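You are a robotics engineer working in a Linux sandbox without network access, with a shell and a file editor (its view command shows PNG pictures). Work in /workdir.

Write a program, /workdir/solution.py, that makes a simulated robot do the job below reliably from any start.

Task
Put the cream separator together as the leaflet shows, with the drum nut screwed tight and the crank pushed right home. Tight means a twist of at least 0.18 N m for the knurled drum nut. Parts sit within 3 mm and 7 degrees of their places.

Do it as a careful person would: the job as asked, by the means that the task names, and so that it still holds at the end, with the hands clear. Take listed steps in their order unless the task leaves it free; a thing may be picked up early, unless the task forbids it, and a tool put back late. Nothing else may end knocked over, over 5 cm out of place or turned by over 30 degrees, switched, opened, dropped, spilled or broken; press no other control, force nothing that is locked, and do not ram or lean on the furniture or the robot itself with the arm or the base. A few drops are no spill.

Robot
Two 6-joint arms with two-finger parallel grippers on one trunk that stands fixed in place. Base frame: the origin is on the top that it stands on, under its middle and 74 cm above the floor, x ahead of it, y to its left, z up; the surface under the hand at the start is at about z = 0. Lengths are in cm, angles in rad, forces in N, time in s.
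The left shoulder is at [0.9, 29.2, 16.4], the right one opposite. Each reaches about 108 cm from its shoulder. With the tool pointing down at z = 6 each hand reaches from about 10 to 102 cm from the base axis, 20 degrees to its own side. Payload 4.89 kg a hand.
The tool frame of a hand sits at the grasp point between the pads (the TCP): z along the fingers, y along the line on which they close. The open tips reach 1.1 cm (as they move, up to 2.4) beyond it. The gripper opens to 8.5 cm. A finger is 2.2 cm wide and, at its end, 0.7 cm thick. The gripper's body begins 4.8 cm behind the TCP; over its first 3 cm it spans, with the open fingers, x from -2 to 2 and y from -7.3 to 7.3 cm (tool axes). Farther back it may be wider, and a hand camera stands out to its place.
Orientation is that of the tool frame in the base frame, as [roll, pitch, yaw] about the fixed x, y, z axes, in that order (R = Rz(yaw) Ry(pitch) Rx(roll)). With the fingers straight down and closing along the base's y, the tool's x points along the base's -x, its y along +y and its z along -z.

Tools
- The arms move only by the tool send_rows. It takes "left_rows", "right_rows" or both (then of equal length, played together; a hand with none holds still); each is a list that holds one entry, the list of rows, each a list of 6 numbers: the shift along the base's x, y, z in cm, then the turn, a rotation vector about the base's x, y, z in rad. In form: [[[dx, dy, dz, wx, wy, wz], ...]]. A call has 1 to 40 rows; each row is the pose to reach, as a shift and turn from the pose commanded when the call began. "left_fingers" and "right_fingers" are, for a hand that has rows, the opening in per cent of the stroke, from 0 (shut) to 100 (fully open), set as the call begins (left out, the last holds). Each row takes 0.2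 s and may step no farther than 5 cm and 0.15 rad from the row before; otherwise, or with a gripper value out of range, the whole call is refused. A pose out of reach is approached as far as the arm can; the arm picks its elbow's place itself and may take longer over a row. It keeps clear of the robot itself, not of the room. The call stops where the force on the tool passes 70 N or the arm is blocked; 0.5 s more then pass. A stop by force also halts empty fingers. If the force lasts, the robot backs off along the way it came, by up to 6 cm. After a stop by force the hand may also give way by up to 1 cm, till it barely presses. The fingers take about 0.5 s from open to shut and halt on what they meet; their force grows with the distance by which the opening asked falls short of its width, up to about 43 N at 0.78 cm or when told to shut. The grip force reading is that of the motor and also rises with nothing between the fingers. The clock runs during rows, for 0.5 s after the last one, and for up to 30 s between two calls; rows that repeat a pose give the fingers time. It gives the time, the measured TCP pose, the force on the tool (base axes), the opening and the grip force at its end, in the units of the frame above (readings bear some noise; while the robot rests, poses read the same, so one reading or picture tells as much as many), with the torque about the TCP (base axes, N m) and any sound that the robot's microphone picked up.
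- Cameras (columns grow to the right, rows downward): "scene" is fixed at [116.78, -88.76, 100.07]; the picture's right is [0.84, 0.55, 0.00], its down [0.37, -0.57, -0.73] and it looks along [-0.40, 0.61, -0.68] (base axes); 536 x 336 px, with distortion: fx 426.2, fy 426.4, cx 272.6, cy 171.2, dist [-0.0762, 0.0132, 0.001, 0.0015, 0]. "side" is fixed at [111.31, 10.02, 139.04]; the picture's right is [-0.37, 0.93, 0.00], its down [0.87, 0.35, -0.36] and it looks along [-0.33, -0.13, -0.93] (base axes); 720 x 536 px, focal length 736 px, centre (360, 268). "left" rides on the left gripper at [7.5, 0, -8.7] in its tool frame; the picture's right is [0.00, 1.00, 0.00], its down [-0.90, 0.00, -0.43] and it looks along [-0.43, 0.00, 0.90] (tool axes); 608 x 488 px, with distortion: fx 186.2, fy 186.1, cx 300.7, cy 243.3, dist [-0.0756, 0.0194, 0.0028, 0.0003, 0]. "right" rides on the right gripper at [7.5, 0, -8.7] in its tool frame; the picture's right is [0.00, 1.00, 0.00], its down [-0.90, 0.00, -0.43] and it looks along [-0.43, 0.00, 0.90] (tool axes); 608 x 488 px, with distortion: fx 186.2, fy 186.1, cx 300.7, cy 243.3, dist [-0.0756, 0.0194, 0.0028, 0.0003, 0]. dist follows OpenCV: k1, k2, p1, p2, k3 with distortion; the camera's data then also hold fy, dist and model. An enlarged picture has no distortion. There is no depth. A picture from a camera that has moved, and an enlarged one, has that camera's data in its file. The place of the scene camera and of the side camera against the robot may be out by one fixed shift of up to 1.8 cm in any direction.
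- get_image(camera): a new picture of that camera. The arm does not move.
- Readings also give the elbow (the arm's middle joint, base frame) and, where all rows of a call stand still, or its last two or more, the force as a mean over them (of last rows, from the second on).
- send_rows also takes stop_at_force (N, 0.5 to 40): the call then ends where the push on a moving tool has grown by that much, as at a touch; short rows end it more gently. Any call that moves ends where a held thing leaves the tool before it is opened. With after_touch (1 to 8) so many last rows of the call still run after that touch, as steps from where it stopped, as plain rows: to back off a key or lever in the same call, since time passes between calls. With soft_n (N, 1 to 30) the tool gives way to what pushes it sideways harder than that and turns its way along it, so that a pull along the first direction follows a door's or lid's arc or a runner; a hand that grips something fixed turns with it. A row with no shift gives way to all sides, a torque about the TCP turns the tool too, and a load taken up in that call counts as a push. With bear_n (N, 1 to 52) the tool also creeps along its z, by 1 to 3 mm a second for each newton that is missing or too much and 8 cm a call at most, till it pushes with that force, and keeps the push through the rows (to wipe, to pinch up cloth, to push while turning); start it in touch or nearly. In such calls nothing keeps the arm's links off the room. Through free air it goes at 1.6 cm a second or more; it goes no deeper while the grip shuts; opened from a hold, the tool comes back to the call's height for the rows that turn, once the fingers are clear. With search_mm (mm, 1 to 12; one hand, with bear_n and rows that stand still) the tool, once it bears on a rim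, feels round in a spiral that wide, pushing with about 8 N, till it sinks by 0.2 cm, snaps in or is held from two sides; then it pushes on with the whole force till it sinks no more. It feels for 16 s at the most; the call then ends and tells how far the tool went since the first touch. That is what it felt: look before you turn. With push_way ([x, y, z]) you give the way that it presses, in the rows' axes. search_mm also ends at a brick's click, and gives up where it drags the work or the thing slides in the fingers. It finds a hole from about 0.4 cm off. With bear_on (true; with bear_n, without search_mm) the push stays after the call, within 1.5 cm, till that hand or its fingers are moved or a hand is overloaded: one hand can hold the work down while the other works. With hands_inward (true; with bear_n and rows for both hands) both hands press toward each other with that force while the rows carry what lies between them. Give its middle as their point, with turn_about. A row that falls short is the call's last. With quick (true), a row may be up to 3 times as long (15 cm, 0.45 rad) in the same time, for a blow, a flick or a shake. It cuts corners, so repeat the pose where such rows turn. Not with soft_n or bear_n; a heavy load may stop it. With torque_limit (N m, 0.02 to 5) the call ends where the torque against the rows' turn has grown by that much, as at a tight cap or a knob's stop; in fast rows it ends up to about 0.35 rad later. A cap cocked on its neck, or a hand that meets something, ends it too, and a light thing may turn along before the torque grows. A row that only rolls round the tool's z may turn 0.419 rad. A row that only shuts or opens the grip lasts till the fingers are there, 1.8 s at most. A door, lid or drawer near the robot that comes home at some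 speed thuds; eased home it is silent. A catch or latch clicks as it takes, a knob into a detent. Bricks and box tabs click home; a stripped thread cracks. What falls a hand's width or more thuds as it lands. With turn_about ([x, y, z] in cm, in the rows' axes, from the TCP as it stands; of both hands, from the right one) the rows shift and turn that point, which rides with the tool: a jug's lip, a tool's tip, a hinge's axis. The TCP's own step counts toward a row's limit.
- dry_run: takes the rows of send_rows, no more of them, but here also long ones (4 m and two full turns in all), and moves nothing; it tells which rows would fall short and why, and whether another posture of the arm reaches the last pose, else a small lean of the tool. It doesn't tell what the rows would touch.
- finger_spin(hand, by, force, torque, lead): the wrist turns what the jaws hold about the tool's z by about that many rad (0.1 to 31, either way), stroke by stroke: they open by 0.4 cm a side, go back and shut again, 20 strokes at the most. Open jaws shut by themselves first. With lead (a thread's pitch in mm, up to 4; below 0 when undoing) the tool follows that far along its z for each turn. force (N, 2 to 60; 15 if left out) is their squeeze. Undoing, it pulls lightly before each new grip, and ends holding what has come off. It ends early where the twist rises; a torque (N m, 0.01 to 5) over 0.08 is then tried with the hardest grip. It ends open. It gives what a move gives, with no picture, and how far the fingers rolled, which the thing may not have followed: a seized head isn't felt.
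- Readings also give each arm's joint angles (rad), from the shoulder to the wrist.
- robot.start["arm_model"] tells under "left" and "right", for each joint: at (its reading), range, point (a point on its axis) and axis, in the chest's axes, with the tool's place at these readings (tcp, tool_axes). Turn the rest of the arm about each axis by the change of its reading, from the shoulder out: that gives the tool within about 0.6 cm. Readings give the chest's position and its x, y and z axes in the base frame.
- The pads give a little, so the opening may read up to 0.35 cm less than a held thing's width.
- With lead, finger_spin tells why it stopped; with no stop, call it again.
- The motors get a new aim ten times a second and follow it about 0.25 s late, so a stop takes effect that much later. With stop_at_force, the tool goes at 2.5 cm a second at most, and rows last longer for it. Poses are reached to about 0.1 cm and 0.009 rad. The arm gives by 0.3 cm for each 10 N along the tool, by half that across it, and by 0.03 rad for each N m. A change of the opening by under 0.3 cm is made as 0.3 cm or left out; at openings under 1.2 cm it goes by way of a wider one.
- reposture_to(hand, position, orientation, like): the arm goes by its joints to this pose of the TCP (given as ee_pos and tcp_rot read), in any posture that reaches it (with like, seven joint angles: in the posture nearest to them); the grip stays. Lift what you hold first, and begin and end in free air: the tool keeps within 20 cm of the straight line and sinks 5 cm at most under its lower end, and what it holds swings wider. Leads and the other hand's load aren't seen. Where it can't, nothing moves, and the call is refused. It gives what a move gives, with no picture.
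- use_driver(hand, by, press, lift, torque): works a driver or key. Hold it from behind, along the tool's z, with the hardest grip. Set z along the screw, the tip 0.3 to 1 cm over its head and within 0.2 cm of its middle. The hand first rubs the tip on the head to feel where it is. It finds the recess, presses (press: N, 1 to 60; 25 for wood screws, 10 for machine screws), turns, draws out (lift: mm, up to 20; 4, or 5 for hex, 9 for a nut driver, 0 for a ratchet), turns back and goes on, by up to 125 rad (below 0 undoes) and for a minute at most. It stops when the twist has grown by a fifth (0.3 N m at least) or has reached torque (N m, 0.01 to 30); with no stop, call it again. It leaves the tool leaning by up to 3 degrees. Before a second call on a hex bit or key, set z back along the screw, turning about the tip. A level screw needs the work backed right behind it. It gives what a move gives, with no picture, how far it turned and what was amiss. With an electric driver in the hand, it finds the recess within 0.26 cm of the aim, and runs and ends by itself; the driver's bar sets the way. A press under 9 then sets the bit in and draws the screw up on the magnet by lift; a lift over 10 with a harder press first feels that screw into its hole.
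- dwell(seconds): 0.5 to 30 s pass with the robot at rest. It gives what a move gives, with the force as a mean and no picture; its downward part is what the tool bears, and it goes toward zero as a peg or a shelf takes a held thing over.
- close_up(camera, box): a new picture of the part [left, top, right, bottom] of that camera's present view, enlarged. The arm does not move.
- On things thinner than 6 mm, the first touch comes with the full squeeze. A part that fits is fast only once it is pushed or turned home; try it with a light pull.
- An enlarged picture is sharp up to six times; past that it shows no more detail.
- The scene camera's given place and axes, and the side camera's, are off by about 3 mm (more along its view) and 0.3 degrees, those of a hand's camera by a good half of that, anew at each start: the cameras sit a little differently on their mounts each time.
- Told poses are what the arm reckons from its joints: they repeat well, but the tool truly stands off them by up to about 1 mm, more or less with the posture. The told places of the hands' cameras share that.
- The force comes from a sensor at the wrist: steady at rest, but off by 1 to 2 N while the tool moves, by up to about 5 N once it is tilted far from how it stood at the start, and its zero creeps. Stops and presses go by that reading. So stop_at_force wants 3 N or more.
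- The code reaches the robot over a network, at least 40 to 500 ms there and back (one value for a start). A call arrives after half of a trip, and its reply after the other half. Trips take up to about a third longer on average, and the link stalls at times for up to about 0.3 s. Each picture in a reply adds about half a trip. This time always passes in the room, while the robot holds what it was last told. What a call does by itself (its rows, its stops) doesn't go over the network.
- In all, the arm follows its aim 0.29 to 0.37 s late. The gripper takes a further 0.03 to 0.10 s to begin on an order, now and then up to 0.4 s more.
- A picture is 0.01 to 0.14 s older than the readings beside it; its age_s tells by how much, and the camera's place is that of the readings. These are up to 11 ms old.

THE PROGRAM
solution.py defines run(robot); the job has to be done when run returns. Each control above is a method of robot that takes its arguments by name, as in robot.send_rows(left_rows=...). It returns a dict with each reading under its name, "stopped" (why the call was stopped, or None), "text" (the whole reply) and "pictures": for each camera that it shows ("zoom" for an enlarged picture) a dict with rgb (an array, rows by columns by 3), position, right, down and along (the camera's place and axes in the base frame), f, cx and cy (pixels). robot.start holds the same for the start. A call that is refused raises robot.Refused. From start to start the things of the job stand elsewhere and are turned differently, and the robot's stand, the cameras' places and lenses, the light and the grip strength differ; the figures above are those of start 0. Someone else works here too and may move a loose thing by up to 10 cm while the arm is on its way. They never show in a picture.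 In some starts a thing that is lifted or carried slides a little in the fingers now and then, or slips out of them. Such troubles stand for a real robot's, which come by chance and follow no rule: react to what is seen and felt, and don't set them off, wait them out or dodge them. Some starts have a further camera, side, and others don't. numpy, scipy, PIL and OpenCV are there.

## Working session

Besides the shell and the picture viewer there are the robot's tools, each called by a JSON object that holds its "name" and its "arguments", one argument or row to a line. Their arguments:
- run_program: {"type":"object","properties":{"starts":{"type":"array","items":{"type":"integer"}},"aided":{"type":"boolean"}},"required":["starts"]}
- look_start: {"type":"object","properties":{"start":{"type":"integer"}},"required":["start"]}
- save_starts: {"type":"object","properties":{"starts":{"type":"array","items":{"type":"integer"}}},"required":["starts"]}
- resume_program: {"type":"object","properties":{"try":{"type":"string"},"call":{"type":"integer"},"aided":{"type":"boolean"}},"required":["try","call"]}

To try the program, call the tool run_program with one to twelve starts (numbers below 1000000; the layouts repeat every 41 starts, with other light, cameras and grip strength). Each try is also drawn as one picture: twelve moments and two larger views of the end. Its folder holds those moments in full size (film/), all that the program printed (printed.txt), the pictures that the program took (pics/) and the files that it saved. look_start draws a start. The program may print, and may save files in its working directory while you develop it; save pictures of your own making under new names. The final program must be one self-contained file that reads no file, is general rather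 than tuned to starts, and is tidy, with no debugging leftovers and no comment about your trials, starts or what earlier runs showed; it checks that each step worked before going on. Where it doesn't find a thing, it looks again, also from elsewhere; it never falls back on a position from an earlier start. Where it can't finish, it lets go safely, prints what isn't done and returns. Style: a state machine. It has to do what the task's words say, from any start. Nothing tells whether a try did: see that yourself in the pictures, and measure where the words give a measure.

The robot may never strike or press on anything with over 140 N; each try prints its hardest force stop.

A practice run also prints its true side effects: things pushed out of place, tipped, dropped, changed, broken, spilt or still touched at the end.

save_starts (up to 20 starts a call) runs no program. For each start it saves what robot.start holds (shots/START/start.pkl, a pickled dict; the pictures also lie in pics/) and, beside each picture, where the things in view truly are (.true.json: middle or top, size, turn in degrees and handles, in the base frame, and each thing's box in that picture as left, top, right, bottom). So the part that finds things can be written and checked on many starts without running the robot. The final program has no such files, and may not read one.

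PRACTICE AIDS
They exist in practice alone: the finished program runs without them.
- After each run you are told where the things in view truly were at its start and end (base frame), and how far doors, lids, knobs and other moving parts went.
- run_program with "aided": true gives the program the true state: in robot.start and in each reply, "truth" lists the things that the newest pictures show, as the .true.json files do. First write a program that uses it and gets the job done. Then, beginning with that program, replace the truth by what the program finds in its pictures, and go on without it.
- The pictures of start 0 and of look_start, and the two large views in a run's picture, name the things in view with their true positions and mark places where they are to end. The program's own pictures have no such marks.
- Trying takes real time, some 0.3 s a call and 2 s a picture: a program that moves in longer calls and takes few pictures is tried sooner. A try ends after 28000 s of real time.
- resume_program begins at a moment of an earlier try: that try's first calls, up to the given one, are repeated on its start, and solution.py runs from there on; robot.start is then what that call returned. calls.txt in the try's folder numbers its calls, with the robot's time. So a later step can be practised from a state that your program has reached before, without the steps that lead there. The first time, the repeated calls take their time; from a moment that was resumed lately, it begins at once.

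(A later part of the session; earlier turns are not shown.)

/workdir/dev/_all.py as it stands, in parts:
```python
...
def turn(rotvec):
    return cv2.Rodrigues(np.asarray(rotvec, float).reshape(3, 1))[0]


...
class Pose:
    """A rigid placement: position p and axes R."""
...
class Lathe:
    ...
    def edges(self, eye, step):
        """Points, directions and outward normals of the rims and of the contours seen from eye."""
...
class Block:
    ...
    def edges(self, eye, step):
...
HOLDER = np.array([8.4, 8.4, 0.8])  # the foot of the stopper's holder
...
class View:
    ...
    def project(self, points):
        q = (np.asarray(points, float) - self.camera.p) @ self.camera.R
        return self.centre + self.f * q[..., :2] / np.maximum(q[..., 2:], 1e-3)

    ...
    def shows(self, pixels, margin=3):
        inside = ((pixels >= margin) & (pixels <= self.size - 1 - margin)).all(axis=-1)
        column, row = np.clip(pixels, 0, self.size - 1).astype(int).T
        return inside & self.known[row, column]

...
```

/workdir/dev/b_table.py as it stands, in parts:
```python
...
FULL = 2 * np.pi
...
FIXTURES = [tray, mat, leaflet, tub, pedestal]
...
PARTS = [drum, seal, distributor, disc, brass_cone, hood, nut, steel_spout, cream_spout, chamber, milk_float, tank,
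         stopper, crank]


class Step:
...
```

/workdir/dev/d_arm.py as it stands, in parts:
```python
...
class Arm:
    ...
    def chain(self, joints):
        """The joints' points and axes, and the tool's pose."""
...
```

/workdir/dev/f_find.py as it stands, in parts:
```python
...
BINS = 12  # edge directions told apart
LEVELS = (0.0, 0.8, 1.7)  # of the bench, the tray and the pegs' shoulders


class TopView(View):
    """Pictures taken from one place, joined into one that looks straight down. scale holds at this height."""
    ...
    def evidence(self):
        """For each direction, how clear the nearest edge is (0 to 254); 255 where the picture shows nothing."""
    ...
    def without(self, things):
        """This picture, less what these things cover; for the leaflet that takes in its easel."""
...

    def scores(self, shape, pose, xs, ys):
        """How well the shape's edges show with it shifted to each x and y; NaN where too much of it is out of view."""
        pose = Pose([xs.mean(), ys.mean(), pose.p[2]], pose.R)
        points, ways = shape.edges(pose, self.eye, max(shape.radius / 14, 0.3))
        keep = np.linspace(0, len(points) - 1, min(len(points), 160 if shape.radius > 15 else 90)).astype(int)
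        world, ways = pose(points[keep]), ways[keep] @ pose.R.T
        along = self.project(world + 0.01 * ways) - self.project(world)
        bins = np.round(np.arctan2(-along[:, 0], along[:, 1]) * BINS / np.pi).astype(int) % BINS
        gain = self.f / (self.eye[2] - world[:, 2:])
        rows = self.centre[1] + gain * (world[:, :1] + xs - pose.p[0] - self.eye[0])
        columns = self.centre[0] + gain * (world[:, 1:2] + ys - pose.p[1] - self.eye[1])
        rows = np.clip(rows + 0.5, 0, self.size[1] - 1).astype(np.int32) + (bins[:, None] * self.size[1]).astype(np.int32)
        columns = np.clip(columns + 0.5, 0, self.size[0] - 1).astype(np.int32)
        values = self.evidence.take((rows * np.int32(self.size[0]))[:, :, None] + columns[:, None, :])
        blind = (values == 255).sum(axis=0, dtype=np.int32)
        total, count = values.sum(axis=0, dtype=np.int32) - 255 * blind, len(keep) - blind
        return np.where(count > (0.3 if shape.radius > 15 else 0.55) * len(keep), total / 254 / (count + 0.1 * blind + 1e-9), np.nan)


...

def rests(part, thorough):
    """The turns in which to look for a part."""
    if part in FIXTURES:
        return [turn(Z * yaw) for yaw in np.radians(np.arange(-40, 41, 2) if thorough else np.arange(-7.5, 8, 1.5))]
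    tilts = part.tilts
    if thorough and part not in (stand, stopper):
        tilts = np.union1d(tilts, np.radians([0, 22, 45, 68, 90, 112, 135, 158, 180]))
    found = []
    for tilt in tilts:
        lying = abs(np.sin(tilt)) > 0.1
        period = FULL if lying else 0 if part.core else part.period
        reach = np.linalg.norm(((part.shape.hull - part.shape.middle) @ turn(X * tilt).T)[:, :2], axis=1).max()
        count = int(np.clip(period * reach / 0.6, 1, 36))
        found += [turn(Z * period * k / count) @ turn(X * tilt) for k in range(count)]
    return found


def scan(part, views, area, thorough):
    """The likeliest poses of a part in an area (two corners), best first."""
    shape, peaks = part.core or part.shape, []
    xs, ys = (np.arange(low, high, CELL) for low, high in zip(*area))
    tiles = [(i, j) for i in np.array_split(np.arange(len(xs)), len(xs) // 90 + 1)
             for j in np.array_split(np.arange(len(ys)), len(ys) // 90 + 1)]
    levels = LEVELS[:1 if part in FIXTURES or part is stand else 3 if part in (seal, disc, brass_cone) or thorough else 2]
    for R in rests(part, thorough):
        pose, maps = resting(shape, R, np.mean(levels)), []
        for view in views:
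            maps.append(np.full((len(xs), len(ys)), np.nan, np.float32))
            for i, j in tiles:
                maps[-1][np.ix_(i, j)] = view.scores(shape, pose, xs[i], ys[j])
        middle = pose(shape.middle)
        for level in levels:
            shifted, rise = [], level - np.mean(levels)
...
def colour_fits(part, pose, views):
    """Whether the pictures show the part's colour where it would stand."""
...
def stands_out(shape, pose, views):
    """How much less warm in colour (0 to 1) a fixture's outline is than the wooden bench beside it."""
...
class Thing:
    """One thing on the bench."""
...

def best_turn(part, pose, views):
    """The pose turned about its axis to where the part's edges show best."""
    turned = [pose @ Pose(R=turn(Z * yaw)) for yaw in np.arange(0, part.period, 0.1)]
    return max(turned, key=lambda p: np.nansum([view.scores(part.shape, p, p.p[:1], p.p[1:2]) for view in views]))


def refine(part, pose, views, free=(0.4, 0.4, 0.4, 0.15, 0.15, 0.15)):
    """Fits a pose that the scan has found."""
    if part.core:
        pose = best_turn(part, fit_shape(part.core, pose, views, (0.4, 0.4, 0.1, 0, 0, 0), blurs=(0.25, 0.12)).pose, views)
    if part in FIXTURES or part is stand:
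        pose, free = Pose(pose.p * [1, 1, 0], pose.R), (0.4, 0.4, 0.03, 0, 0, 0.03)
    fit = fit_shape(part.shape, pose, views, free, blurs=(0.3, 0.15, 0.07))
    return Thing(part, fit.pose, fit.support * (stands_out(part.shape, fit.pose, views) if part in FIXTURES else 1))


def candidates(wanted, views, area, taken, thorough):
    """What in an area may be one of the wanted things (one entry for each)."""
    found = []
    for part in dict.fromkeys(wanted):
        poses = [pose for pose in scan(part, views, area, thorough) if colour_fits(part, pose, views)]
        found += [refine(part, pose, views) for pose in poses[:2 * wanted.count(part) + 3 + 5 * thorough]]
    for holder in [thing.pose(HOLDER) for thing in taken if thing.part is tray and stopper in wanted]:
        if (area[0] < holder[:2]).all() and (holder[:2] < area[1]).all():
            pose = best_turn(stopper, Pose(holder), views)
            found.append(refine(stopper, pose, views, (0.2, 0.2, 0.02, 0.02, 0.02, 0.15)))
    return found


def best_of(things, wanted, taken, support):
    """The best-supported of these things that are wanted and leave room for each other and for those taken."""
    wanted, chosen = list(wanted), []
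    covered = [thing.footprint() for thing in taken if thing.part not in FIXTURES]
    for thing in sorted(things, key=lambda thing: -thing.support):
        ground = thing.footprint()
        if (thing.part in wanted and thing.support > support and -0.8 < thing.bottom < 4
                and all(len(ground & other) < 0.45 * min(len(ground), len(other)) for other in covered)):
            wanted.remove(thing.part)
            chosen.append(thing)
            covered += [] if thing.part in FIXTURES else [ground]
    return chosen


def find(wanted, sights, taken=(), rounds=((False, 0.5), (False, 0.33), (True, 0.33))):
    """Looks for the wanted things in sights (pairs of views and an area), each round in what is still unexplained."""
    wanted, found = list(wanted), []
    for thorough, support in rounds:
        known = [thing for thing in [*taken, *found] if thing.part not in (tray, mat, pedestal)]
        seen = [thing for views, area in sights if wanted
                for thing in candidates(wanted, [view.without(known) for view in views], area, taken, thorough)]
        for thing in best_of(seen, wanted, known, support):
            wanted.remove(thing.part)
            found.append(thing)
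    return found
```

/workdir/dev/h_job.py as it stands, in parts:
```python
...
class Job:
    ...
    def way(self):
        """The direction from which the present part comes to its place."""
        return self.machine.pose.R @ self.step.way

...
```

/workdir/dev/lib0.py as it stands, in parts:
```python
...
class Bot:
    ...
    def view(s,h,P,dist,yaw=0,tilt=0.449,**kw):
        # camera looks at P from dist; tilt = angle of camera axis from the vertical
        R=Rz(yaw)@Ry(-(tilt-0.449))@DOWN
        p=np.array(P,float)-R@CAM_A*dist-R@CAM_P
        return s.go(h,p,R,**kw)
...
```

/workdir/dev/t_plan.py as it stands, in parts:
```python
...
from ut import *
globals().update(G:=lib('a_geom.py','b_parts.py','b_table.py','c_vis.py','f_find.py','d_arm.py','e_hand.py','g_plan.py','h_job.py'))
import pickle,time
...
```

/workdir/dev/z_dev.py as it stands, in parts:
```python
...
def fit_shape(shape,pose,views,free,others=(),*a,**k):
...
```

```bash
cd /workdir/dev; sed -n 1,290p h_job.py
```

```text
# --------------------------------------------------------------- the job

State = enum.Enum("State", "SURVEY CHOOSE SEARCH APPROACH TIP GRIP SET_DOWN CARRY AIM INSERT TIGHTEN RELEASE "
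                           "PUSH_HOME CHECK INSPECT FINISH END")

SIDES = {"left": 1, "right": -1}
AREAS = {"left": np.array([(16, -3), (82, 58)]), "right": np.array([(16, -60), (82, 3)])}
SEEN = 0.33  # the share of a part's edges that a close look must confirm
TRIES = 12  # for each step
TIGHT = 0.3  # N m
THREAD = 1.5  # mm a turn
WIDE = (0.4, 0.2, 0.1, 0.05, 0.025)  # blurs for a fit from a rough guess
FIXTURE_ROUNDS = ((False, 0.25), (True, 0.2))
TIPPED = 0.15  # rad, of the seal on its pedestal


def raised(ring):
    """The level pose that a seal takes as its highest point is pinched, once it is tipped on its pedestal."""
    if ring.tilt < TIPPED:
        return upright(ring.p + 0.75 * Z)
    high = level(heading(-ring.axis))
    return upright(ring.p + 2.82 * (unit(high - ring.axis * (high @ ring.axis)) - high), heading(high))


class Job:
    """The state machine. Each state is a method that gives the next state."""

    def __init__(self, robot):
        self.link = Link(robot)
        self.hands = [Hand(self.link, side) for side in ("right", "left")]
        self.hand, self.onlooker = self.hands[0], Onlooker(self.link)
        self.fixtures, self.loose = [], []
        self.machine = None  # the stand with what has been put on it
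        self.bench = None  # points (x, y) that are known to be on the bench
        self.done = 0  # steps of the leaflet
        self.tries, self.searches, self.misses, self.shunned = 0, 0, 0, []
        self.target, self.plan = None, None

    def run(self):
        state = State.SURVEY
        while state is not State.END:
            try:
                state = getattr(self, state.name.lower())()
            except self.link.robot.Refused as refusal:
                print("The robot refused a call:", refusal)
                state = State.END if state is State.FINISH else State.FINISH

    # ---- helpers

    @property
    def step(self):
        return STEPS[self.done]

    @property
    def way(self):
        """The direction from which the present part comes to its place."""
        return self.machine.pose.R @ self.step.way

    def space(self, hand=None, without=None):
        """The room round a hand, with one thing left out."""
        hand = hand or self.hand
        things = [thing for thing in [*self.fixtures, self.machine, *self.loose] if thing not in (None, without)]
        other = self.hands[hand is self.hands[0]]
        return Space(hand, other.arm, other.joints if hand is self.hand else other.arm.solve(self.parking(other)), things)

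    def travel(self, goal, opening=None, joints=None):
        """Takes the working hand to a pose by a clear way. Tells whether it got there."""
        hand = self.hand
        legs = plan_route(self.space(), goal, opening or 0.0, joints)
        if legs is None:
            return False
        hand.move(*legs, step=3.0 if hand.held else 4.5, opening=opening)
        return np.linalg.norm(hand.pose.p - goal.p) < 1 and np.linalg.norm(rotvec_of(goal.R @ hand.pose.R.T)) < 0.1

    def parking(self, hand):
        return pointing_down((30, 29 * SIDES[hand.side], 52))

    def use(self, hand):
        """Parks the working hand, if it is another, and works with this one from now on."""
        if hand is not self.hand:
            self.travel(self.parking(self.hand))
            self.hand = hand

    def overlook(self, shift=(0, 0)):
        """Pictures of the working hand's half of the bench, from two places."""
        hand, side, sights = self.hand, SIDES[self.hand.side], []
        for x, y, middle in ((57, 32, 30), (53, 9, 13)):
            places = [pointing_down((x + shift[0] - back, (y + shift[1] - back) * side, 42)) for back in (0, 3, 6, 9)]
            postures = [self.space().posture(place, []) or (None, np.inf) for place in places]
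            if self.travel(places[np.argmin([max(cost, 0.3) for _, cost in postures])], 8.5):
                sights.append([hand.look([[x + a, middle * side + y + b, 0] for a in (-15.5, 15.5) for b in (-18, 18)], 0)
                               for x in (33.5, 64) for y in (-17.5, 17.5)])
        return sights

    def find_leaflet(self, shift=(0, 0)):
        """Looks down on the leaflet's easel, which stands close to both upper arms."""
        if self.travel(pointing_down((33 + shift[0], 8 + shift[1], 52)), 8.5):
            view = TopView([self.hand.look([(x, y, 0) for x in (0, 45) for y in (-32, 48)], 0)])
            return find([leaflet], [([view], np.array([(18, -20), (48, 30)]))], (), FIXTURE_ROUNDS)
        return []

    def onlook(self, point, *others):
        """What the scene camera shows round a point near the machine. others are shapes and poses that may hide it."""
        return self.onlooker.look(point, self.machine, [blind for hand in self.hands for blind in hand.blinds], others)

    def calibrate_camera(self):
        """Looks at the bare stand from all round to learn how the working hand's camera sits."""
        views = []
        for height, yaw in ((27, -2), (15, -2), (15, 0), (27, 0), (27, 2), (15, 2)):
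            if self.travel(pointing_down(self.machine.pose.p + Z * height, yaw), 8.5):
                views.append(self.hand.look(self.machine.points, 0.5))
        self.machine.pose, self.hand.correction = calibrate(STAND, self.machine.pose, views)

    def missing(self):
        """The parts that are still to be put on and whose places aren't known."""
        wanted = [step.part for step in STEPS[self.done:]]
        for thing in self.loose:
            if thing.part in wanted:
                wanted.remove(thing.part)
        return wanted

    def retry(self, why):
        """Begins the step anew with empty fingers."""
        print(f"{self.step.part.name}: {why}")
        self.hand.held = None
        self.tries += 1
        return State.CHOOSE if self.tries < TRIES else State.FINISH

    def holds(self):
        """Whether the fingers still stand as wide as the part."""
        return abs(self.hand.opening - self.plan.grip.width) < 0.3

    def lost(self):
        print(f"{self.step.part.name}: it has left the fingers")
        self.hand.held = None
        self.hand.move(self.hand.pose.shifted(Z * 3), step=1.5)
        return State.INSPECT

    def handling(self, thing):
        """A search for the ways to bring this thing to its place; the working hand's space comes first in it."""
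        spaces = [self.space(hand, thing) for hand in sorted(self.hands, key=lambda hand: hand is not self.hand)]
        return Handling(spaces, self.step, self.machine.pose, free_spots(spaces[0], thing, self.bench))

    def best_grasp(self, thing, hands=1):
        """The best way to take a thing with the working hand, or with either of two; its cost is that of the whole way."""
        search, grips = self.handling(thing), thing.part.grips
        if self.on_pedestal(thing):
            thing, grips = Thing(seal, raised(thing.pose)), RAISED_WALL if thing.pose.tilt > TIPPED else grips
        for rank, space in enumerate(search.spaces[:hands]):
            search.take(space, thing, grips, 0.5 * rank, shunned=self.shunned)
        plan = search.solve()
        if plan:
            plan.cost = search.cost
        return plan

    def best_set_down(self):
        """Where to put the held thing down so that the next grasp gets further."""
        search = self.handling(Thing(self.step.part, self.hand.load))
        search.put(search.spaces[0], self.plan.grip, self.hand.hold)
        return search.solve() or search.aside

    def on_pedestal(self, thing):
        return thing.part is seal and any(fixture.part is pedestal and np.linalg.norm(thing.middle - fixture.middle) < 1.6
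                                          for fixture in self.fixtures)

    def measure(self, thing):
        """Looks closely at a thing under the hand and notes its pose. Tells whether it is there."""
        hand, space = self.hand, self.space(without=thing)
        others = [(other.shape, other.pose) for other in [*self.fixtures, self.machine, *self.loose]
                  if other is not thing and other.part is not leaflet
                  and np.linalg.norm(other.middle - thing.middle) < other.shape.radius + thing.shape.radius + 4]
        views, spin = [hand.look(thing.points, 1.2)], 0.1 * bool(thing.part.period)
        fit = fit_shape(thing.shape, thing.pose, views, (0.5, 0.5, 0.1, 0.1, 0.1, spin), others, WIDE, thing.pose.R)
        if fit.support < SEEN * 0.7:
            return False
        levels = [*space.floor(fit.pose(thing.shape.hull)), 1.7 if thing.part in (seal, disc, brass_cone) else 0.0]
        rest = min(levels, key=lambda height: abs(height - fit.pose.p[2]))
        if fit.pose.tilt < 0.2 and abs(rest - fit.pose.p[2]) < 0.4:
            flat = Pose(fit.pose.p + views[0].rays(views[0].project(fit.pose.p)) * (rest - fit.pose.p[2])
                        / views[0].rays(views[0].project(fit.pose.p))[2], swing(fit.pose.axis, Z) @ fit.pose.R)
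            level_fit = fit_shape(thing.shape, flat, views, (0.2, 0.2, 0.02, 0, 0, spin), others)
            if level_fit.support > max(fit.support - 0.07, SEEN):
                thing.pose = level_fit.pose
                return True
        for yaw in (1.2, -1.2, 0.6, -0.6):
            aside = hand.pose.turned(turn(Z * yaw), thing.middle)
            joints = hand.arm.solve(aside, hand.joints)
            if joints is not None and self.travel(aside, joints=joints):
                views.append(hand.look(fit.pose(thing.shape.hull), 1.0))
                break
        fit = fit_shape(thing.shape, fit.pose, views, (0.4, 0.4, 0.4, 0.1, 0.1, spin), others, WIDE, fit.pose.R)
        thing.pose = fit.pose
        return fit.support > SEEN

    def stand_off(self, plan, thing, distance):
        """Takes the open hand to where its finger tips are this far short of the thing."""
        out = plan.grip.way_out(plan.tool)
        inside = (thing.points @ out).max() - (plan.tool(gripper(plan.grip.open).hull) @ out).min()
        return self.travel(plan.tool.shifted(out * (min(inside, 3.5) + distance)), plan.grip.open, plan.joints)

    def reach_for(self, plan, thing):
        """Brings the open fingers round a thing. Tells whether they got there."""
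        hand, out = self.hand, plan.grip.way_out(plan.tool)
        if not self.stand_off(plan, thing, 1.0):
            return False
        hand.creep(plan.tool, out)
        if np.linalg.norm(hand.pose.p - plan.tool.p) < 0.2:
            return True
        hand.move(hand.pose.shifted(out * 3), step=1.5)
        return False

    def let_go(self, distance):
        """Opens the fingers and draws them off."""
        hand, grip = self.hand, self.plan.grip
        hand.fingers(grip.open)
        hand.held = None
        hand.move(hand.pose.shifted(grip.way_out(hand.pose) * distance), step=2.0)

    # ---- states

    def survey(self):
        """Finds the stand, learns both cameras' places on it, and finds all other things."""
        right, left = self.hands
        self.use(left)
        for shift in ((0, 0), (-6, -5), (5, 6)):
            self.fixtures, sights = self.fixtures or self.find_leaflet(shift), {}
            for hand in (left, right):
                self.use(hand)
                sights[hand] = self.overlook(shift)
            middle = [TopView(views[-1]) for views in sights.values() if views]
            found = find([stand], [(middle, np.array([(30, -20), (75, 32)]))], self.fixtures)
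            if found:
                break
        else:
            return State.FINISH
        self.machine, halves = found[0], {}
        for hand in (left, right):
            self.use(hand)
            self.calibrate_camera()
            for view in itertools.chain(*sights[hand]):
                view.camera = view.camera @ hand.correction
            halves[hand] = [TopView(views) for views in sights[hand]]
        for part, hand, area, rounds in ((mat, left, [(35, 15), (70, 55)], FIXTURE_ROUNDS),
                                         (tray, right, [(25, -50), (55, -10)], FIXTURE_ROUNDS),
                                         (tub, left, [(10, 40), (50, 80)], [(False, 0.1)])):
            self.fixtures += find([part], [(halves[hand], np.array(area))], self.fixtures, rounds)
        self.fixtures += [Thing(pedestal, thing.pose) for thing in self.fixtures if thing.part is tray]
        self.loose = find(self.missing(), [(halves[hand], AREAS[hand.side]) for hand in self.hands], [*self.fixtures, self.machine])
        flats = [thing for thing in self.fixtures if thing.part in (tray, mat)]
        self.bench = np.vstack([thing.pose(thing.shape.hull) for thing in [*flats, self.machine]])[:, :2]
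        return State.CHOOSE

    def choose(self):
        """Picks the thing, the hand and the grasp for the present step."""
        things = [thing for thing in self.loose if thing.part is self.step.part]
        if not things:
            return State.SEARCH
        options = []
        for thing in sorted(things, key=lambda thing: thing.pose.tilt + 0.01 * np.linalg.norm(thing.middle - self.machine.middle)):
            plan = self.best_grasp(thing, hands=2)
            options += [(thing, plan)] if plan else []
            if plan and plan.cost < 2:
                break
        if not options:
            self.loose.remove(things[0])
            return self.retry("no way to take it")
        self.target, self.plan = min(options, key=lambda option: option[1].cost)
        self.use(self.plan.hand)
        return State.APPROACH

    def search(self):
        """Looks over the bench again, each time from other places, for what is gone or has been moved."""
        shift = ((0, 0), (-7, -6), (6, 5), (7, -7), (-6, 6))[self.searches % 5]
        self.searches += 1
        for hand in sorted(self.hands, key=lambda hand: hand is not self.hand):
            self.use(hand)
            views, area = [TopView(views) for views in self.overlook(shift)], AREAS[hand.side]
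            for thing in list(self.loose):
                fit = fit_shape(thing.shape, thing.pose, views, (0.1, 0.1, 0.1, 0.03, 0.03, 0.03),
                                [(self.machine.shape, self.machine.pose)], (0.15, 0.07))
                if fit.count > 60 and fit.support < 0.6 * thing.support:
                    self.loose.remove(thing)
            self.loose += find(self.missing(), [(views, area)], [*self.fixtures, self.machine, *self.loose])
            if any(thing.part is self.step.part for thing in self.loose):
                return State.CHOOSE
        return self.retry("not found")

    def approach(self):
```

```bash
cd /workdir/dev; sed -n 291,528p h_job.py; cat z_dev.py y_skip.py
```

```text
        """Goes over the thing, looks whether and just how it lies there, and plans the grasp anew."""
        thing, plan = self.target, self.plan
        if not self.stand_off(plan, thing, 3.5):
            self.shunned.append(plan.tool)
            return self.retry("no way to it")
        if not self.measure(thing):
            self.loose.remove(thing)
            return self.retry("it isn't where it was")
        self.plan = self.best_grasp(thing)
        if self.on_pedestal(thing) and (self.plan is None or thing.pose.tilt < TIPPED):
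            return State.TIP
        return State.GRIP if self.plan else self.retry("no way to take it")

    def tip(self):
        """Presses the seal's rim off its pedestal, so that the far side rises and a finger fits inside it."""
        hand, ring = self.hand, self.target
        ring.pose = upright(np.r_[ring.pose.p[:2], LEVELS[2]])
        pinch = self.best_grasp(ring)
        if pinch is None:
            return self.retry("no way to take it")
        high = pinch.tool(Z * tip_reach(0.5) + X * 1.1 * np.sign(-pinch.tool.R[2, 0])) - ring.pose.p
        ring.pose = upright(ring.pose.p, heading(-high))
        space, out = self.space(without=ring), ring.pose.R[:, 0]
        presses = filter(None, (plan_grasp(space, ring, tool, grip) for _, tool, grip in grasps(ring, ON_RIM)))
        press = min(presses, key=lambda plan: plan.cost, default=None)
        if press is None or not self.reach_for(press, ring):
            self.shunned.append(pinch.tool)
            return self.retry("no way to tip it")
        hand.play([press.tool.shifted((0.4 * out - 0.9 * Z) * share) for share in np.arange(1, 9) / 8], stop_at_force=4.0)
        hand.move(hand.pose.shifted(Z * 3), step=1.5)
        ring.pose = ring.pose.shifted(0.2 * out).turned(turn(np.cross(Z, out) * 0.28))
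        self.plan, self.tries = pinch, self.tries + 1
        return State.APPROACH if self.tries < TRIES else State.FINISH

    def grip(self):
        """Takes the thing and lifts it clear."""
        hand, thing, plan = self.hand, self.target, self.plan
        self.loose.remove(thing)
        reached = self.reach_for(plan, thing)
        if reached:
            hand.fingers(plan.grip.ask)
        if not reached or not self.holds():
            if reached:
                self.let_go(4)
            self.loose.append(thing)
            self.shunned.append(plan.tool)
            return self.retry("the fingers missed it")
        hand.held, hand.hold = thing, hand.pose.inv() @ plan.tool @ plan.hold
        hand.move(hand.pose.shifted(Z * 2.5), step=1.0)
        return State.CARRY if self.holds() else self.lost()

    def carry(self):
        """Brings the part before its place, if it can go there as it is held."""
        hand, step = self.hand, self.step
        plan = plan_seating(self.space(), self.plan.grip, hand.hold, step, self.machine.pose, hand.joints)
        if plan is None:
            return State.SET_DOWN
        self.plan = plan
        arrived = self.travel(plan.tool.shifted(self.way * (step.travel - step.drop + 0.5)), joints=plan.joints)
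        if not self.holds():
            return self.lost()
        return State.AIM if arrived else State.SET_DOWN

    def set_down(self):
        """Puts the part on a free spot, to take it anew."""
        hand, thing = self.hand, self.hand.held
        plan = self.best_set_down()
        if plan is None or not self.travel(plan.tool.shifted(Z * 2), joints=plan.joints):
            return State.FINISH if self.holds() else self.lost()
        aimed = plan.tool @ hand.hold
        if not self.holds() or not self.see_load():
            return self.lost()
        hand.creep((aimed @ hand.hold.inv()).shifted(-Z * 0.4), Z, force=3.0)
        thing.pose = hand.load
        self.let_go(5)
        self.loose.append(thing)
        return self.retry("put down to be taken anew")

    def see_load(self, views=()):
        """Looks how the held thing sits in the fingers. Tells whether it shows there."""
        hand, thing, others = self.hand, self.hand.held, [(self.machine.shape, self.machine.pose)]
        views, best = [hand.look(hand.load(thing.shape.hull), 0.9), *views], Fit(hand.load)
        tool, pads = hand.pose, hand.pose(Z * (tip_reach(hand.opening) - 0.5))
        for shift, angle in [(0, 0), (0.6, 0), (0, 0.2), (0, -0.2), (1.2, 0), (0.6, 0.4), (0.6, -0.4)]:
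            start = hand.load.shifted(-Z * shift).turned(turn(tool.R[:, 1] * angle), pads)
            fit = fit_shape(thing.shape, start, views, (0.3, 0.1, 0.2, 0.04, 0.1, 0.06), others, frame=tool.R)
            best = fit if fit.support > best.support + 0.03 else best
            if best.support > SEEN * 1.5:
                break
        hand.hold = tool.inv() @ best.pose
        return best.support > SEEN * 0.8

    def aim(self):
        """Looks at the part and the machine, and sets the part right before its place."""
        hand, step, machine = self.hand, self.step, self.machine
        top = machine.points[np.linalg.norm(machine.points - hand.load.p, axis=1) < 16]
        fit = fit_shape(machine.shape, machine.pose, [hand.look(top, 0.5)], (0.25, 0.25, 0.03, 0, 0, 0.01),
                        [(hand.held.shape, hand.load)])
        if fit.support > SEEN * 0.7:
            machine.pose = fit.pose
        if not self.see_load(self.onlook(hand.load.p - 2 * self.way, (hand.held.shape, hand.load))):
            return State.SET_DOWN
        seat = machine.pose @ step.seat.shifted(step.way * step.drop)
        spin = heading(seat.R.T @ hand.load.R[:, 0])
        spin -= wrap(spin, step.part.period) if step.part.period else 0.0
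        goal = seat @ Pose(R=turn(Z * spin)) @ hand.hold.inv()
        if np.linalg.norm(rotvec_of(goal.R @ self.plan.tool.R.T)) > 0.15:
            return State.CARRY
        self.plan.tool = goal
        return State.INSERT

    def short(self):
        """How far the held part is from where it is to be let go."""
        return float((self.hand.load.p - (self.plan.tool @ self.hand.hold).p) @ self.way)

    def insert(self):
        """Lowers the part by feel, and presses it home."""
        hand, step, way = self.hand, self.step, self.way
        goal = self.plan.tool.shifted(-way * 0.25)
        hand.creep(goal, way, [step.mouth - step.drop + 0.25])
        if step.part is drum and 0.3 < self.short() < 1.2:
            self.turn_onto_spindle()
        elif self.short() > 0.3 and self.holds():
            hand.bear(-way, 8, search_mm=3)
            if self.short() > 0.3:
                hand.creep(goal.shifted(hand.pose.p - goal.p - way * ((hand.pose.p - goal.p) @ way)), way, force=6.0)
        if not self.holds():
            return self.lost()
        if self.short() > 0.3:
            hand.move(hand.pose.shifted(way * (step.travel - step.drop - self.short())), step=1.5)
            self.misses += 1
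            print(f"{step.part.name}: it doesn't go on")
            return State.AIM if self.misses % 3 else State.SET_DOWN
        if step.press:
            hand.bear(-way, step.press)
        return State.TIGHTEN if step.part is nut else State.RELEASE

    def turn_onto_spindle(self):
        """Turns the drum bottom under a light push till its square socket drops onto the spindle."""
        hand = self.hand
        for _ in range(6):
            start = hand.pose
            hand.play([start.turned(turn(-Z * 0.04 * (i + 1))) for i in range(8)], bear_n=5, torque_limit=0.1)
            if self.short() < 0.65 or not self.holds():
                break
        hand.move(hand.pose.turned(turn(Z * 0.05)))
        hand.bear(-Z, 8)

    def tighten(self):
        """Starts the nut on its thread, then spins it down till it is tight."""
        hand, start = self.hand, self.hand.pose
        hand.play([start.turned(turn(-Z * 0.14 * (i + 1))) for i in range(27)], bear_n=5, torque_limit=0.15)
        for _ in range(5):
            reply = self.link.call("finger_spin", hand=hand.side, by=14, force=25, torque=TIGHT, lead=THREAD)
            if "torque asked" in reply["text"]:
                break
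        hand.held = None
        hand.move(hand.pose.shifted(Z * 3), step=2.0)
        return State.CHECK

    def release(self):
        self.let_go(5)
        return State.PUSH_HOME if self.step.part is crank else State.CHECK

    def push_home(self):
        """Pushes the crank onto its shaft with the shut fingers."""
        hand, way, seat = self.hand, self.way, self.machine.pose @ self.step.seat
        plan = plan_push(self.space(), seat(X * 2.4), way, self.step.drop + 1.2)
        self.loose.append(Thing(crank, seat.shifted(way * self.step.drop)))
        arrived = plan and self.travel(plan.tool.shifted(way * (self.step.drop + 1.2)), 0.0, plan.joints)
        self.loose.pop()
        if arrived:
            hand.creep(plan.tool.shifted(-way * 0.5), way, [1.5], force=5.0)
            for force in (5, 10, 15, 20, 25, 30, 40, 50):
                hand.bear(-way, force)
                hand.look(seat(crank.shape.hull))
                print('PUSH', force, 'short %.2f' % ((hand.pose.p - plan.tool.p) @ way), [(t['name'], t['centre'], t['yaw'], t['tilt']) for t in DEV['truth'] if 'separator' in t['name']])
            hand.move(hand.pose.shifted(way * 2), step=1.5)
        return State.CHECK

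    def sits(self, views):
        """Whether the pictures show the part in its place, rather than what it would hide there."""
        step, machine = self.step, self.machine
        free = np.r_[0.08 + 0.15 * step.way, 0.02, 0.02, 0.03 * bool(step.part.period)]
        seat = machine.pose @ step.seat
        fit = fit_shape(step.part.shape, seat, views, free, [(machine.shape, machine.pose)], frame=machine.pose.R)
        bare, covered = (fit_shape(machine.shape, machine.pose, views, np.zeros(6), others, (0.06,))
                         for others in ([], [(step.part.shape, fit.pose)]))
        hidden = (bare.support * bare.count - covered.support * covered.count) / max(bare.count - covered.count, 30)
        return (fit.support > max(SEEN * 0.8, hidden) and np.linalg.norm(fit.pose.p - seat.p) < 0.28
                and np.linalg.norm(rotvec_of(fit.pose.R @ seat.R.T)) < 0.1)

    def next_step(self):
        self.machine.shape = self.machine.shape.joined(self.step.part.shape, self.step.seat)
        self.done, self.tries, self.misses, self.shunned = self.done + 1, 0, 0, []
        return State.CHOOSE if self.done < len(STEPS) else State.FINISH

    def check(self):
        """Looks whether the part that was just let go sits in its place."""
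        shape, seat = self.step.part.shape, self.machine.pose @ self.step.seat
        views = [self.hand.look(seat(shape.hull), 1.2), *self.onlook(seat.p, (shape, seat))]
        return self.next_step() if self.sits(views) else State.INSPECT

    def inspect(self):
        """Looks from several sides whether the part is on the machine, in its place or out of it."""
        step, machine, views = self.step, self.machine, []
        seat = machine.pose @ step.seat
        outline = np.vstack([seat.shifted(self.way * out)(step.part.shape.hull) for out in (0, step.travel)])
        over = np.r_[seat.p[:2], max(machine.top, outline[:, 2].max()) + 4]
        for yaw in (0, 1.6, -1.6):
            if self.travel(pointing_down(over, yaw), 8.5):
                views.append(self.hand.look(outline, 1.5))
        views += self.onlook(seat.p, (step.part.shape, seat))
        if self.sits(views):
            return self.next_step()
        others = [(machine.shape, machine.pose)]
        fits = [fit_shape(step.part.shape, seat.shifted(self.way * out), views, (0.3, 0.3, 0.3, 0.1, 0.1, 0.05), others)
                for out in np.arange(0.3, step.travel, 0.6)]
        fit = max(fits, key=lambda fit: fit.support * ((fit.pose.p - seat.p) @ self.way > -0.2))
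        if fit.support > SEEN * 1.2 and (fit.pose.p - seat.p) @ self.way > -0.2:
            self.loose.append(Thing(step.part, fit.pose, fit.support))
        return self.retry("it doesn't sit in its place")

    def finish(self):
        """Lets go of what is held, takes the hands away and tells what isn't done."""
        hand = self.hand
        if hand.held:
            lowest = hand.load(hand.held.shape.hull)[:, 2].min()
            hand.creep(hand.pose.shifted(-Z * lowest), Z, force=3.0)
            self.let_go(6)
        self.travel(self.parking(hand))
        left = [step.part.name for step in STEPS[self.done:]]
        print("Not put on: " + ", ".join(left) if left else "The separator is put together.")
        return State.END


def run(robot):
    Job(robot).run()


# ---- development logging (not part of the final program)
import time, pickle
def r2(v,n=2): return np.round(np.asarray(v,float),n).tolist()
def ps(P): return '%s y%.0f t%.1f'%(r2(P.p),np.degrees(P.yaw),np.degrees(P.tilt))
NAMES={'stand':'separator stand','seal':'drum seal','distributor':'milk distributor','hood':'drum hood','float':'milk float','stopper':'milk stopper','crank':'separator crank'}
SHAPES={id(p.shape):p.name for p in PARTS+FIXTURES+[stand]}
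DEV={'job':None,'n':0,'state':'','truth':[]}
_fit=fit_shape
def fit_shape(shape,pose,views,free,others=(),*a,**k):
    f=_fit(shape,pose,views,free,others,*a,**k)
    if not isinstance(views[0],TopView) and not DEV.get('quiet'):
        name=SHAPES.get(id(shape),'machine'); m=f.pose(shape.middle)
        T=sorted([t for t in DEV['truth'] if t['name']==NAMES.get(name,name)],key=lambda t:np.linalg.norm(m-t['centre']))
        print('      fit %s s%.2f n%d d%s -> %s'%(name,f.support,f.count,r2(f.pose.p-pose.p),ps(f.pose)),('err %s t%s'%(r2(m-T[0]['centre']),T[0]['tilt']) if T else ''),'#%d'%DEV['n'])
        v=views[-1]; im=v.rgb[:,:,::-1].copy(); pts,_=seen_edges(shape,f.pose,v,others)
        for u,w in v.project(f.pose(pts)):
            if abs(u)<5000 and abs(w)<5000: cv2.circle(im,(int(u*16),int(w*16)),14,(0,255,0),-1,cv2.LINE_AA,4)
        cv2.imwrite('o%03d_%s_%s.jpg'%(DEV['n'],DEV['state'],name.replace(' ','_')),im,[1,80]); DEV['n']+=1
    return f
_call=Link.call
def call(self,control,**a):
    r=_call(self,control,**a); DEV['calls']=DEV.get('calls',0)+1
    if r.get('truth'): DEV['truth']=r['truth']
    job=DEV['job']; h=job.hand
    opts={k:(r2(v) if not isinstance(v,str) else v) for k,v in a.items() if not k.endswith('_rows') and k not in('hand','push_way')}
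    notes=[l[:230] for l in r['text'].split('\n') if not l.startswith(('clock','left_','right_','chest','stops so far','Nothing in')) and 'joints allow' not in l and 'changed by as much as was asked' not in l and l.strip()]
    if control!='close_up' and (notes or r['stopped'] or set(opts)-{'left_fingers','right_fingers'} or opts):
        print('    c%d %s %s -> %s w%.2f F%s T%s'%(DEV['calls'],control.replace('send_rows',''),str(opts).replace("'",''),r2(h.pose.p),h.opening,r2(h.force,1),r2(h.reading('torque'))),('load '+ps(h.load)) if h.held else '',' | '.join(notes))
    return r
Link.call=call
def logged(name):
    f=getattr(Job,name)
    def g(self):
        DEV['job']=self; DEV['state']=name; t=time.process_time()
        print('%s %s %s t=%.0f c%d'%(name.upper(),STEPS[self.done].part.name if self.done<len(STEPS) else '',self.hand.side,self.link.last['clock'],DEV.get('calls',0)),flush=True)
        s=f(self)
        if name=='survey' and self.machine:
            for h in self.hands: print('   calib',h.side,r2(h.correction.p),r2(np.degrees(rotvec_of(h.correction.R))))
            print('   '+'; '.join('%s %s %.2f'%(t.part.name,ps(t.pose),t.support) for t in [self.machine]+self.fixtures+self.loose),'missing',[p.name for p in self.missing()])
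            pickle.dump([(t.part.name,t.pose.p,t.pose.R,t.support) for t in [self.machine]+self.fixtures+self.loose],open('found.pkl','wb'))
        if name=='search': print('   '+'; '.join('%s %s %.2f'%(t.part.name,ps(t.pose),t.support) for t in self.loose if t.part is self.step.part),'missing',[p.name for p in self.missing()])
        if name in('choose','approach','carry') and self.plan: print('      plan',self.hand.side,'cost %.2f lean %.0f'%(self.plan.cost,np.degrees(lean_of(self.plan.tool))),r2(self.plan.tool.p),'j',r2(self.plan.joints,1),'cpu %.1f'%(time.process_time()-t))
        return s
    setattr(Job,name,g)
for s_ in State:
    if s_ is not State.END: logged(s_.name.lower())

_onlook=Onlooker.look
def onlook(self,point,machine,blinds,others=()):
    DEV['quiet']=True; t=time.process_time()
    v=_onlook(self,point,machine,blinds,others); DEV['quiet']=False
    s=_fit(machine.shape,machine.pose,v,np.zeros(6),others,(0.04,)) if v else Fit(None)
    print('      onlook',len(v),None if self.error is None else r2(self.error),'s%.2f n%d cpu%.1f'%(s.support,s.count,time.process_time()-t))
    return v
Onlooker.look=onlook

import sys
_run=run
def run(robot):
    sys.stdout=open('log.txt','w',buffering=1)
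    try: _run(robot)
    except Exception:
        import traceback; print('crash',traceback.format_exc()[-500:].replace('\n',' | '))
    finally: sys.stdout=sys.__stdout__; print(''.join(l for l in open('log.txt') if l[0].islower() or l.startswith(('Not put','The '))) [-700:])

_survey=Job.survey
def survey(self):
    s=_survey(self); self.done=SKIP; return s
Job.survey=survey
```

```bash
cd /workdir/dev; cat ed.py; cat > /tmp/e1.py <<'EOF'
import re
s=open('f_find.py').read()
def sub(a,b):
    global s
    assert s.count(a)==1,(s.count(a),a)
    s=s.replace(a,b)
def between(a,b,new):
    global s
    i=s.index(a); j=s.index(b,i) if b else len(s)
    s=s[:i]+new+s[j:]

between('    def scores(self, shape','        gain = self.f /', '''    def unexplained(self, things):
        """This picture, less the edges of these things; what lies on them still shows."""
        rest = self.without([thing for thing in things if thing.part in (leaflet, tub)])
        marks = np.zeros(rest.evidence.shape, np.uint8)
        for thing in things:
            points, ways = thing.shape.edges(thing.pose, self.eye, 0.25)
            world, ways = thing.pose(points), ways @ thing.pose.R.T
            bins = self.bins(world, ways)
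            for along in (-0.3, 0, 0.3):
                pixels = self.project(world + along * ways)
                inside = self.shows(pixels, 0)
                for other in (-1, 0, 1):
                    marks[((bins[inside] + other) % BINS, *pixels[inside].astype(int).T[::-1])] = 255
        rest.evidence = np.maximum(rest.evidence, [cv2.dilate(mark, np.ones((9, 9))) for mark in marks])
        return rest

    def bins(self, points, ways):
        """The number of each edge's direction in the picture."""
        along = self.project(points + 0.01 * ways) - self.project(points)
        return np.round(np.arctan2(-along[:, 0], along[:, 1]) * BINS / np.pi).astype(int) % BINS

    def scores(self, shape, pose, xs, ys):
        """How well the shape's edges show with it shifted to each x and y; NaN where too much of it is out of view."""
        pose = Pose([xs.mean(), ys.mean(), pose.p[2]], pose.R)
        points, ways = shape.edges(pose, self.eye, max(shape.radius / 14, 0.3))
        keep = np.linspace(0, len(points) - 1, min(len(points), 160 if shape.radius > 15 else 90)).astype(int)
        world = pose(points[keep])
        bins = self.bins(world, ways[keep] @ pose.R.T)
''')
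between('def rests(part, thorough)','    shape, peaks = part.core', '''def turns(part, tilts, rolls=(0.0,)):
    """The turns in which to look for a part that is rolled about its axis and tilted by these angles."""
    found = []
    for tilt in tilts:
        lying = abs(np.sin(tilt)) > 0.1
        period = FULL if lying else 0 if part.core else part.period
        for R in [turn(X * tilt) @ turn(Z * roll) for roll in rolls[:None if lying else 1]]:
            reach = np.linalg.norm(((part.shape.hull - part.shape.middle) @ R.T)[:, :2], axis=1).max()
            count = int(np.clip(period * reach / 0.6, 1, 36))
            found += [turn(Z * period * k / count) @ R for k in range(count)]
    return found


def any_turn(part):
    """Turns that take in every way in which a part may lie."""
    tilts = np.linspace(0, np.pi, 9)[:5 if part in REVERSIBLE else 9]
    return turns(part, tilts, np.arange(0, part.period - 0.01, np.pi / 4) if part.period and not part.core else (0.0,))


def scan(part, views, area, axes, levels):
    """The likeliest poses of a part in an area (two corners), with one of these axes and levels, best first."""
''')
sub('''    levels = LEVELS[:1 if part in FIXTURES or part is stand else 3 if part in (seal, disc, brass_cone) or thorough else 2]
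    for R in rests(part, thorough):''','''    for R in axes:''')
between('def best_turn','def best_of','''def best_turn(part, pose, views):
    """The pose turned about its axis to where the part's edges show best."""
    turned = [pose @ Pose(R=turn(Z * yaw)) for yaw in np.arange(0, part.period, 0.1)]
    return max(turned, key=lambda p: np.nansum([view.scores(part.shape, p, p.p[:1], p.p[1:2]) for view in views]))


def refine(part, pose, views, free=ANY_WAY):
    """Fits a pose that the scan has found."""
    if part.core:
        pose = best_turn(part, fit_shape(part.core, pose, views, (0.4, 0.4, 0.1, 0, 0, 0), blurs=(0.25, 0.12)).pose, views)
    if part in FIXTURES or part is stand:
        pose, free = Pose(pose.p * [1, 1, 0], pose.R), (0.4, 0.4, 0.03, 0, 0, 0.03)
    fit = fit_shape(part.shape, pose, views, free, blurs=(0.3, 0.15, 0.07))
    return Thing(part, fit.pose, fit.support * (stands_out(part.shape, fit.pose, views) if part in FIXTURES else 1))


def candidates(wanted, views, area, taken, yaws):
    """What in an area may be one of the wanted things (one entry for each), as they are wont to lie."""
    found = []
    for part in dict.fromkeys(wanted):
        axes = [turn(Z * yaw) for yaw in np.radians(yaws)] if part in FIXTURES else turns(part, part.tilts)
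        levels = LEVELS[:1 if part in FIXTURES or part is stand else 3 if part in (seal, disc, brass_cone) else 2]
        poses = [pose for pose in scan(part, views, area, axes, levels) if colour_fits(part, pose, views)]
        found += [refine(part, pose, views) for pose in poses[:2 * wanted.count(part) + 3 + len(yaws) // 8]]
    for holder in [thing.pose(HOLDER) for thing in taken if thing.part is tray and stopper in wanted]:
        if (area[0] < holder[:2]).all() and (holder[:2] < area[1]).all():
            pose = best_turn(stopper, Pose(holder), views)
            found.append(refine(stopper, pose, views, (0.2, 0.2, 0.02, 0.02, 0.02, 0.15)))
    return found


''')
between('def find(wanted',None,'''def find(wanted, sights, taken=(), rounds=((0.5, ()), (0.33, ()))):
    """Looks for the wanted things in sights (pairs of views and an area), each round in what is still unexplained.

    A round gives the support that a thing needs and, for fixtures, their headings.
    """
    wanted, found = list(wanted), []
    for support, yaws in rounds:
        known = [thing for thing in [*taken, *found] if thing.part not in (tray, mat, pedestal)]
        seen = [thing for views, area in sights if wanted
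                for thing in candidates(wanted, [view.without(known) for view in views], area, taken, yaws)]
        for thing in best_of(seen, wanted, known, support):
            wanted.remove(thing.part)
            found.append(thing)
    return found


def beside(thing, known):
    """The shapes and poses of the known things that may hide this one."""
    return [(other.shape, other.pose) for other in known if other is not thing and other.part is not leaflet
            and np.linalg.norm(other.middle - thing.middle) < other.shape.radius + thing.shape.radius + 4]


def settle(thing, views, known, blurs):
    """Fits a thing that may lie any way. Its support counts for less where the known things hide much of it."""
    views = [view for view in views if view.shows(view.project([thing.middle]), 0)[0]]
    fit = fit_shape(thing.shape, thing.pose, views, ANY_WAY, beside(thing, known), blurs)
    whole = fit_shape(thing.shape, fit.pose, views, np.zeros(6), (), blurs[-1:])
    thing.pose, thing.support = fit.pose, fit.support * min(1.3 * fit.count / max(whole.count, 1), 1)
    if thing.part in REVERSIBLE and thing.pose.tilt > np.pi / 2:
        thing.pose = thing.pose.turned(turn(thing.pose.R[:, 0] * np.pi), thing.middle)
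    if thing.bottom < -0.5 or not colour_fits(thing.part, thing.pose, views):
        thing.support = 0.0
    return thing


def locate(part, sights, area, known):
    """Where in an area a part may be, lying any way up and perhaps on the known things; best first.

    Each of sights is a list of pictures taken from one place.
    """
    reach, found = part.shape.radius, []
    under = np.vstack([np.c_[area, (0, 0)], *[thing.points for thing in known if thing.part not in (leaflet, tub)]])
    under = under[((under[:, :2] >= area[0]) & (under[:, :2] <= area[1])).all(axis=1)]
    for levels in np.arange(28).reshape(-1, 4) * 0.85:
        high = under[under[:, 2] >= levels[0], :2]
        if len(high):
            region = np.array([np.maximum(high.min(axis=0) - reach, area[0]), np.minimum(high.max(axis=0) + reach, area[1])])
            frame = region + (2 * reach + 3) * np.array([[-1], [1]])
            tops = [TopView(sight, levels.mean(), frame).unexplained(known) for sight in sights]
            for pose in [pose for pose in scan(part, tops, region, any_turn(part), levels) if colour_fits(part, pose, tops)][:8]:
                if part.core:
                    pose = best_turn(part, fit_shape(part.core, pose, tops, ANY_WAY, blurs=(0.3, 0.15)).pose, tops)
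                found.append(settle(Thing(part, pose), list(itertools.chain(*sights)), known, (0.3, 0.15, 0.07)))
    found.sort(key=lambda thing: -thing.support)
    return [thing for i, thing in enumerate(found) if not any(
        np.linalg.norm(thing.middle - other.middle) < 0.7 and thing.pose.axis @ other.pose.axis > 0.9 for other in found[:i])]
''')
sub('''LEVELS = (0.0, 0.8, 1.7)  # of the bench, the tray and the pegs' shoulders
''','''LEVELS = (0.0, 0.8, 1.7)  # of the bench, the tray and the pegs' shoulders
ANY_WAY = (0.4, 0.4, 0.4, 0.15, 0.15, 0.15)  # how far the pose of a loose thing is in doubt
''')
open('f_find.py','w').write(s)
s=open('b_table.py').read()
sub('''         stopper, crank]
''','''         stopper, crank]
REVERSIBLE = [seal, nut]  # either way up
''')
open('b_table.py','w').write(s)
EOF
python3 /tmp/e1.py; grep -n "PARTS" *.py | grep -v "^_all\|^z_\|^t_\|^e[0-9]\|^y_\|^x_"; sed -n 1,63p t_plan.py
```

```text
def sub(f,a,b,n=1):
    s=open('/workdir/dev/'+f).read(); assert s.count(a)>=1,(f,a); assert n==0 or s.count(a)==n,(f,a,s.count(a)); open('/workdir/dev/'+f,'w').write(s.replace(a,b))
def between(f,a,b,new):
    s=open('/workdir/dev/'+f).read(); i=s.index(a); j=s.index(b,i+1); open('/workdir/dev/'+f,'w').write(s[:i]+new+s[j:])
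b_table.py:106:PARTS = [drum, seal, distributor, disc, brass_cone, hood, nut, steel_spout, cream_spout, chamber, milk_float, tank,
# offline planning test on surveyed layouts
import os; os.environ['OMP_NUM_THREADS']='1'; os.environ['OPENBLAS_NUM_THREADS']='1'
import sys; sys.path.insert(0,'/workdir/dev')
from ut import *
globals().update(G:=lib('a_geom.py','b_parts.py','b_table.py','c_vis.py','f_find.py','d_arm.py','e_hand.py','g_plan.py','h_job.py'))
import pickle,time
from multiprocessing import Pool
class Fake:
    class Refused(Exception): pass
    def __init__(s,n): s.start=pickle.load(open(f'/workdir/shots/{n%41}/start.pkl','rb'))
def put(h,P,j=None):
    j=h.arm.solve(P,j); L=h.link.last=dict(h.link.last)
    L[h.side+'_ee_pos']=P.p; L[h.side+'_tcp_rot']=Rotation.from_matrix(P.R).as_euler('xyz'); L[h.side+'_joint angles']=np.insert(j,2,0)
def make(n,f=None):
    J=Job(Fake(n)); PB={p.name:p for p in PARTS+FIXTURES+[stand]}
    th=[Thing(PB[nm],Pose(p,R),s) for nm,p,R,s in pickle.load(open(f or f'/workdir/surveys/{n}_found.pkl','rb'))]
    J.fixtures=[t for t in th if t.part in FIXTURES]; J.machine=[t for t in th if t.part is stand][0]; J.loose=[t for t in th if t.part in PARTS]
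    for t in J.fixtures+[J.machine]: t.pose.p[2]=0
    if not f: J.fixtures+=[Thing(pedestal,t.pose) for t in J.fixtures if t.part is tray]
    J.bench=np.vstack([t.pose(t.shape.hull)[:,:2] for t in th if t.part in (tray,mat,stand)])
    for h in J.hands: put(h,J.parking(h))
    if not f:
        P={t.part:t for t in J.fixtures}; P[mat].pose.p[0]=P[tray].pose.p[0]+12.5; J.fixtures.append(Thing(tub,P[mat].pose.shifted([-24,23,0])))
        if n in (7,13): P[leaflet].pose.p[1]={7:6.9,13:8.4}[n]
    sp=J.space()
    for t in J.loose:
        lv=min((0,.8,1.7),key=lambda z:abs(z-t.pose.p[2]))
        if t.pose.tilt<.07: t.pose=Pose([*t.pose.p[:2],lv],swing(t.pose.axis,Z)@t.pose.R)
        else: t.pose=t.pose.shifted(-Z*sp.headroom(t.points))
    def travel(goal,opening=None,joints=None):
        legs=plan_route(J.space(),goal,opening or 0.,joints)
        if legs is None: J.log.append('NOROUTE'); 
        put(J.hand,goal,joints); return True
    J.travel=travel; J.log=[]
    return J
def job(n):
    J=make(n); out=[]; T0=time.time()
    for s in STEPS[:int(os.environ.get('K',0))]:
        J.machine.shape=J.machine.shape.joined(s.part.shape,s.seat); J.loose.remove([t for t in J.loose if t.part is s.part][0]); J.done+=1
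    while J.done<len(STEPS):
        t0=time.time(); J.log=[]; st=J.choose(); name=J.step.part.name[:7]
        if st is State.APPROACH:
            h,p,t=J.hand,J.plan,J.target; J.stand_off(p,t,3.5); J.loose.remove(t)
            h.held,h.hold=t,p.hold; put(h,p.tool.shifted(Z*2.5),p.joints); h.link.last[h.side+'_gripper_width']=p.grip.width
            st=J.carry(); q=J.plan
            s='%s:%s%.1f/%.0f'%(name,h.side[0],p.cost,np.degrees(lean_of(p.tool)))+('>%.0f'%np.degrees(lean_of(q.tool)) if st is State.AIM else '>DOWN')
            if st is State.SET_DOWN:
                sp=J.space(); t.pose=h.load; q=J.best_set_down()
                if q:
                    J.travel(q.tool.shifted(Z*2),joints=q.joints); t.pose=q.tool@h.hold; s+='%.0f/t%.0f@%d,%d'%(np.degrees(lean_of(q.tool)),np.degrees(t.pose.tilt),*t.middle[:2])
                    if t.part.period==0: t.pose=Pose([*t.pose.p[:2],J.space().floor(t.pose.p[None])[0]],swing(t.pose.axis,Z)@t.pose.R)
                    else: t.pose=t.pose.shifted(-Z*.15)
                    J.loose.append(t); J.tries+=1
                    if J.tries<4: h.held=None; out.append(s+''.join(J.log)); continue
            h.held=None
        else: s=name+':NONE'
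        if time.time()-t0>3: s+='(%.0fs)'%(time.time()-t0)
        if J.log or 'NONE' in s or 'DOWN' in s or '(' in s or (name!='seal' and (p.cost>1.5 or lean_of(p.tool)>.5)) or J.tries: out.append(s+''.join(J.log))
        J.machine.shape=J.machine.shape.joined(J.step.part.shape,J.step.seat); J.done+=1; J.tries=0
    print(n,'%.0fs'%(time.time()-T0),' '.join(out),flush=True)
if __name__=='__main__':
    ns=[int(a) for a in sys.argv[1:]] or [0,3,7,12,13,20,21,25,28,31,34,38]
    Pool(2).map(job,ns,1)
```

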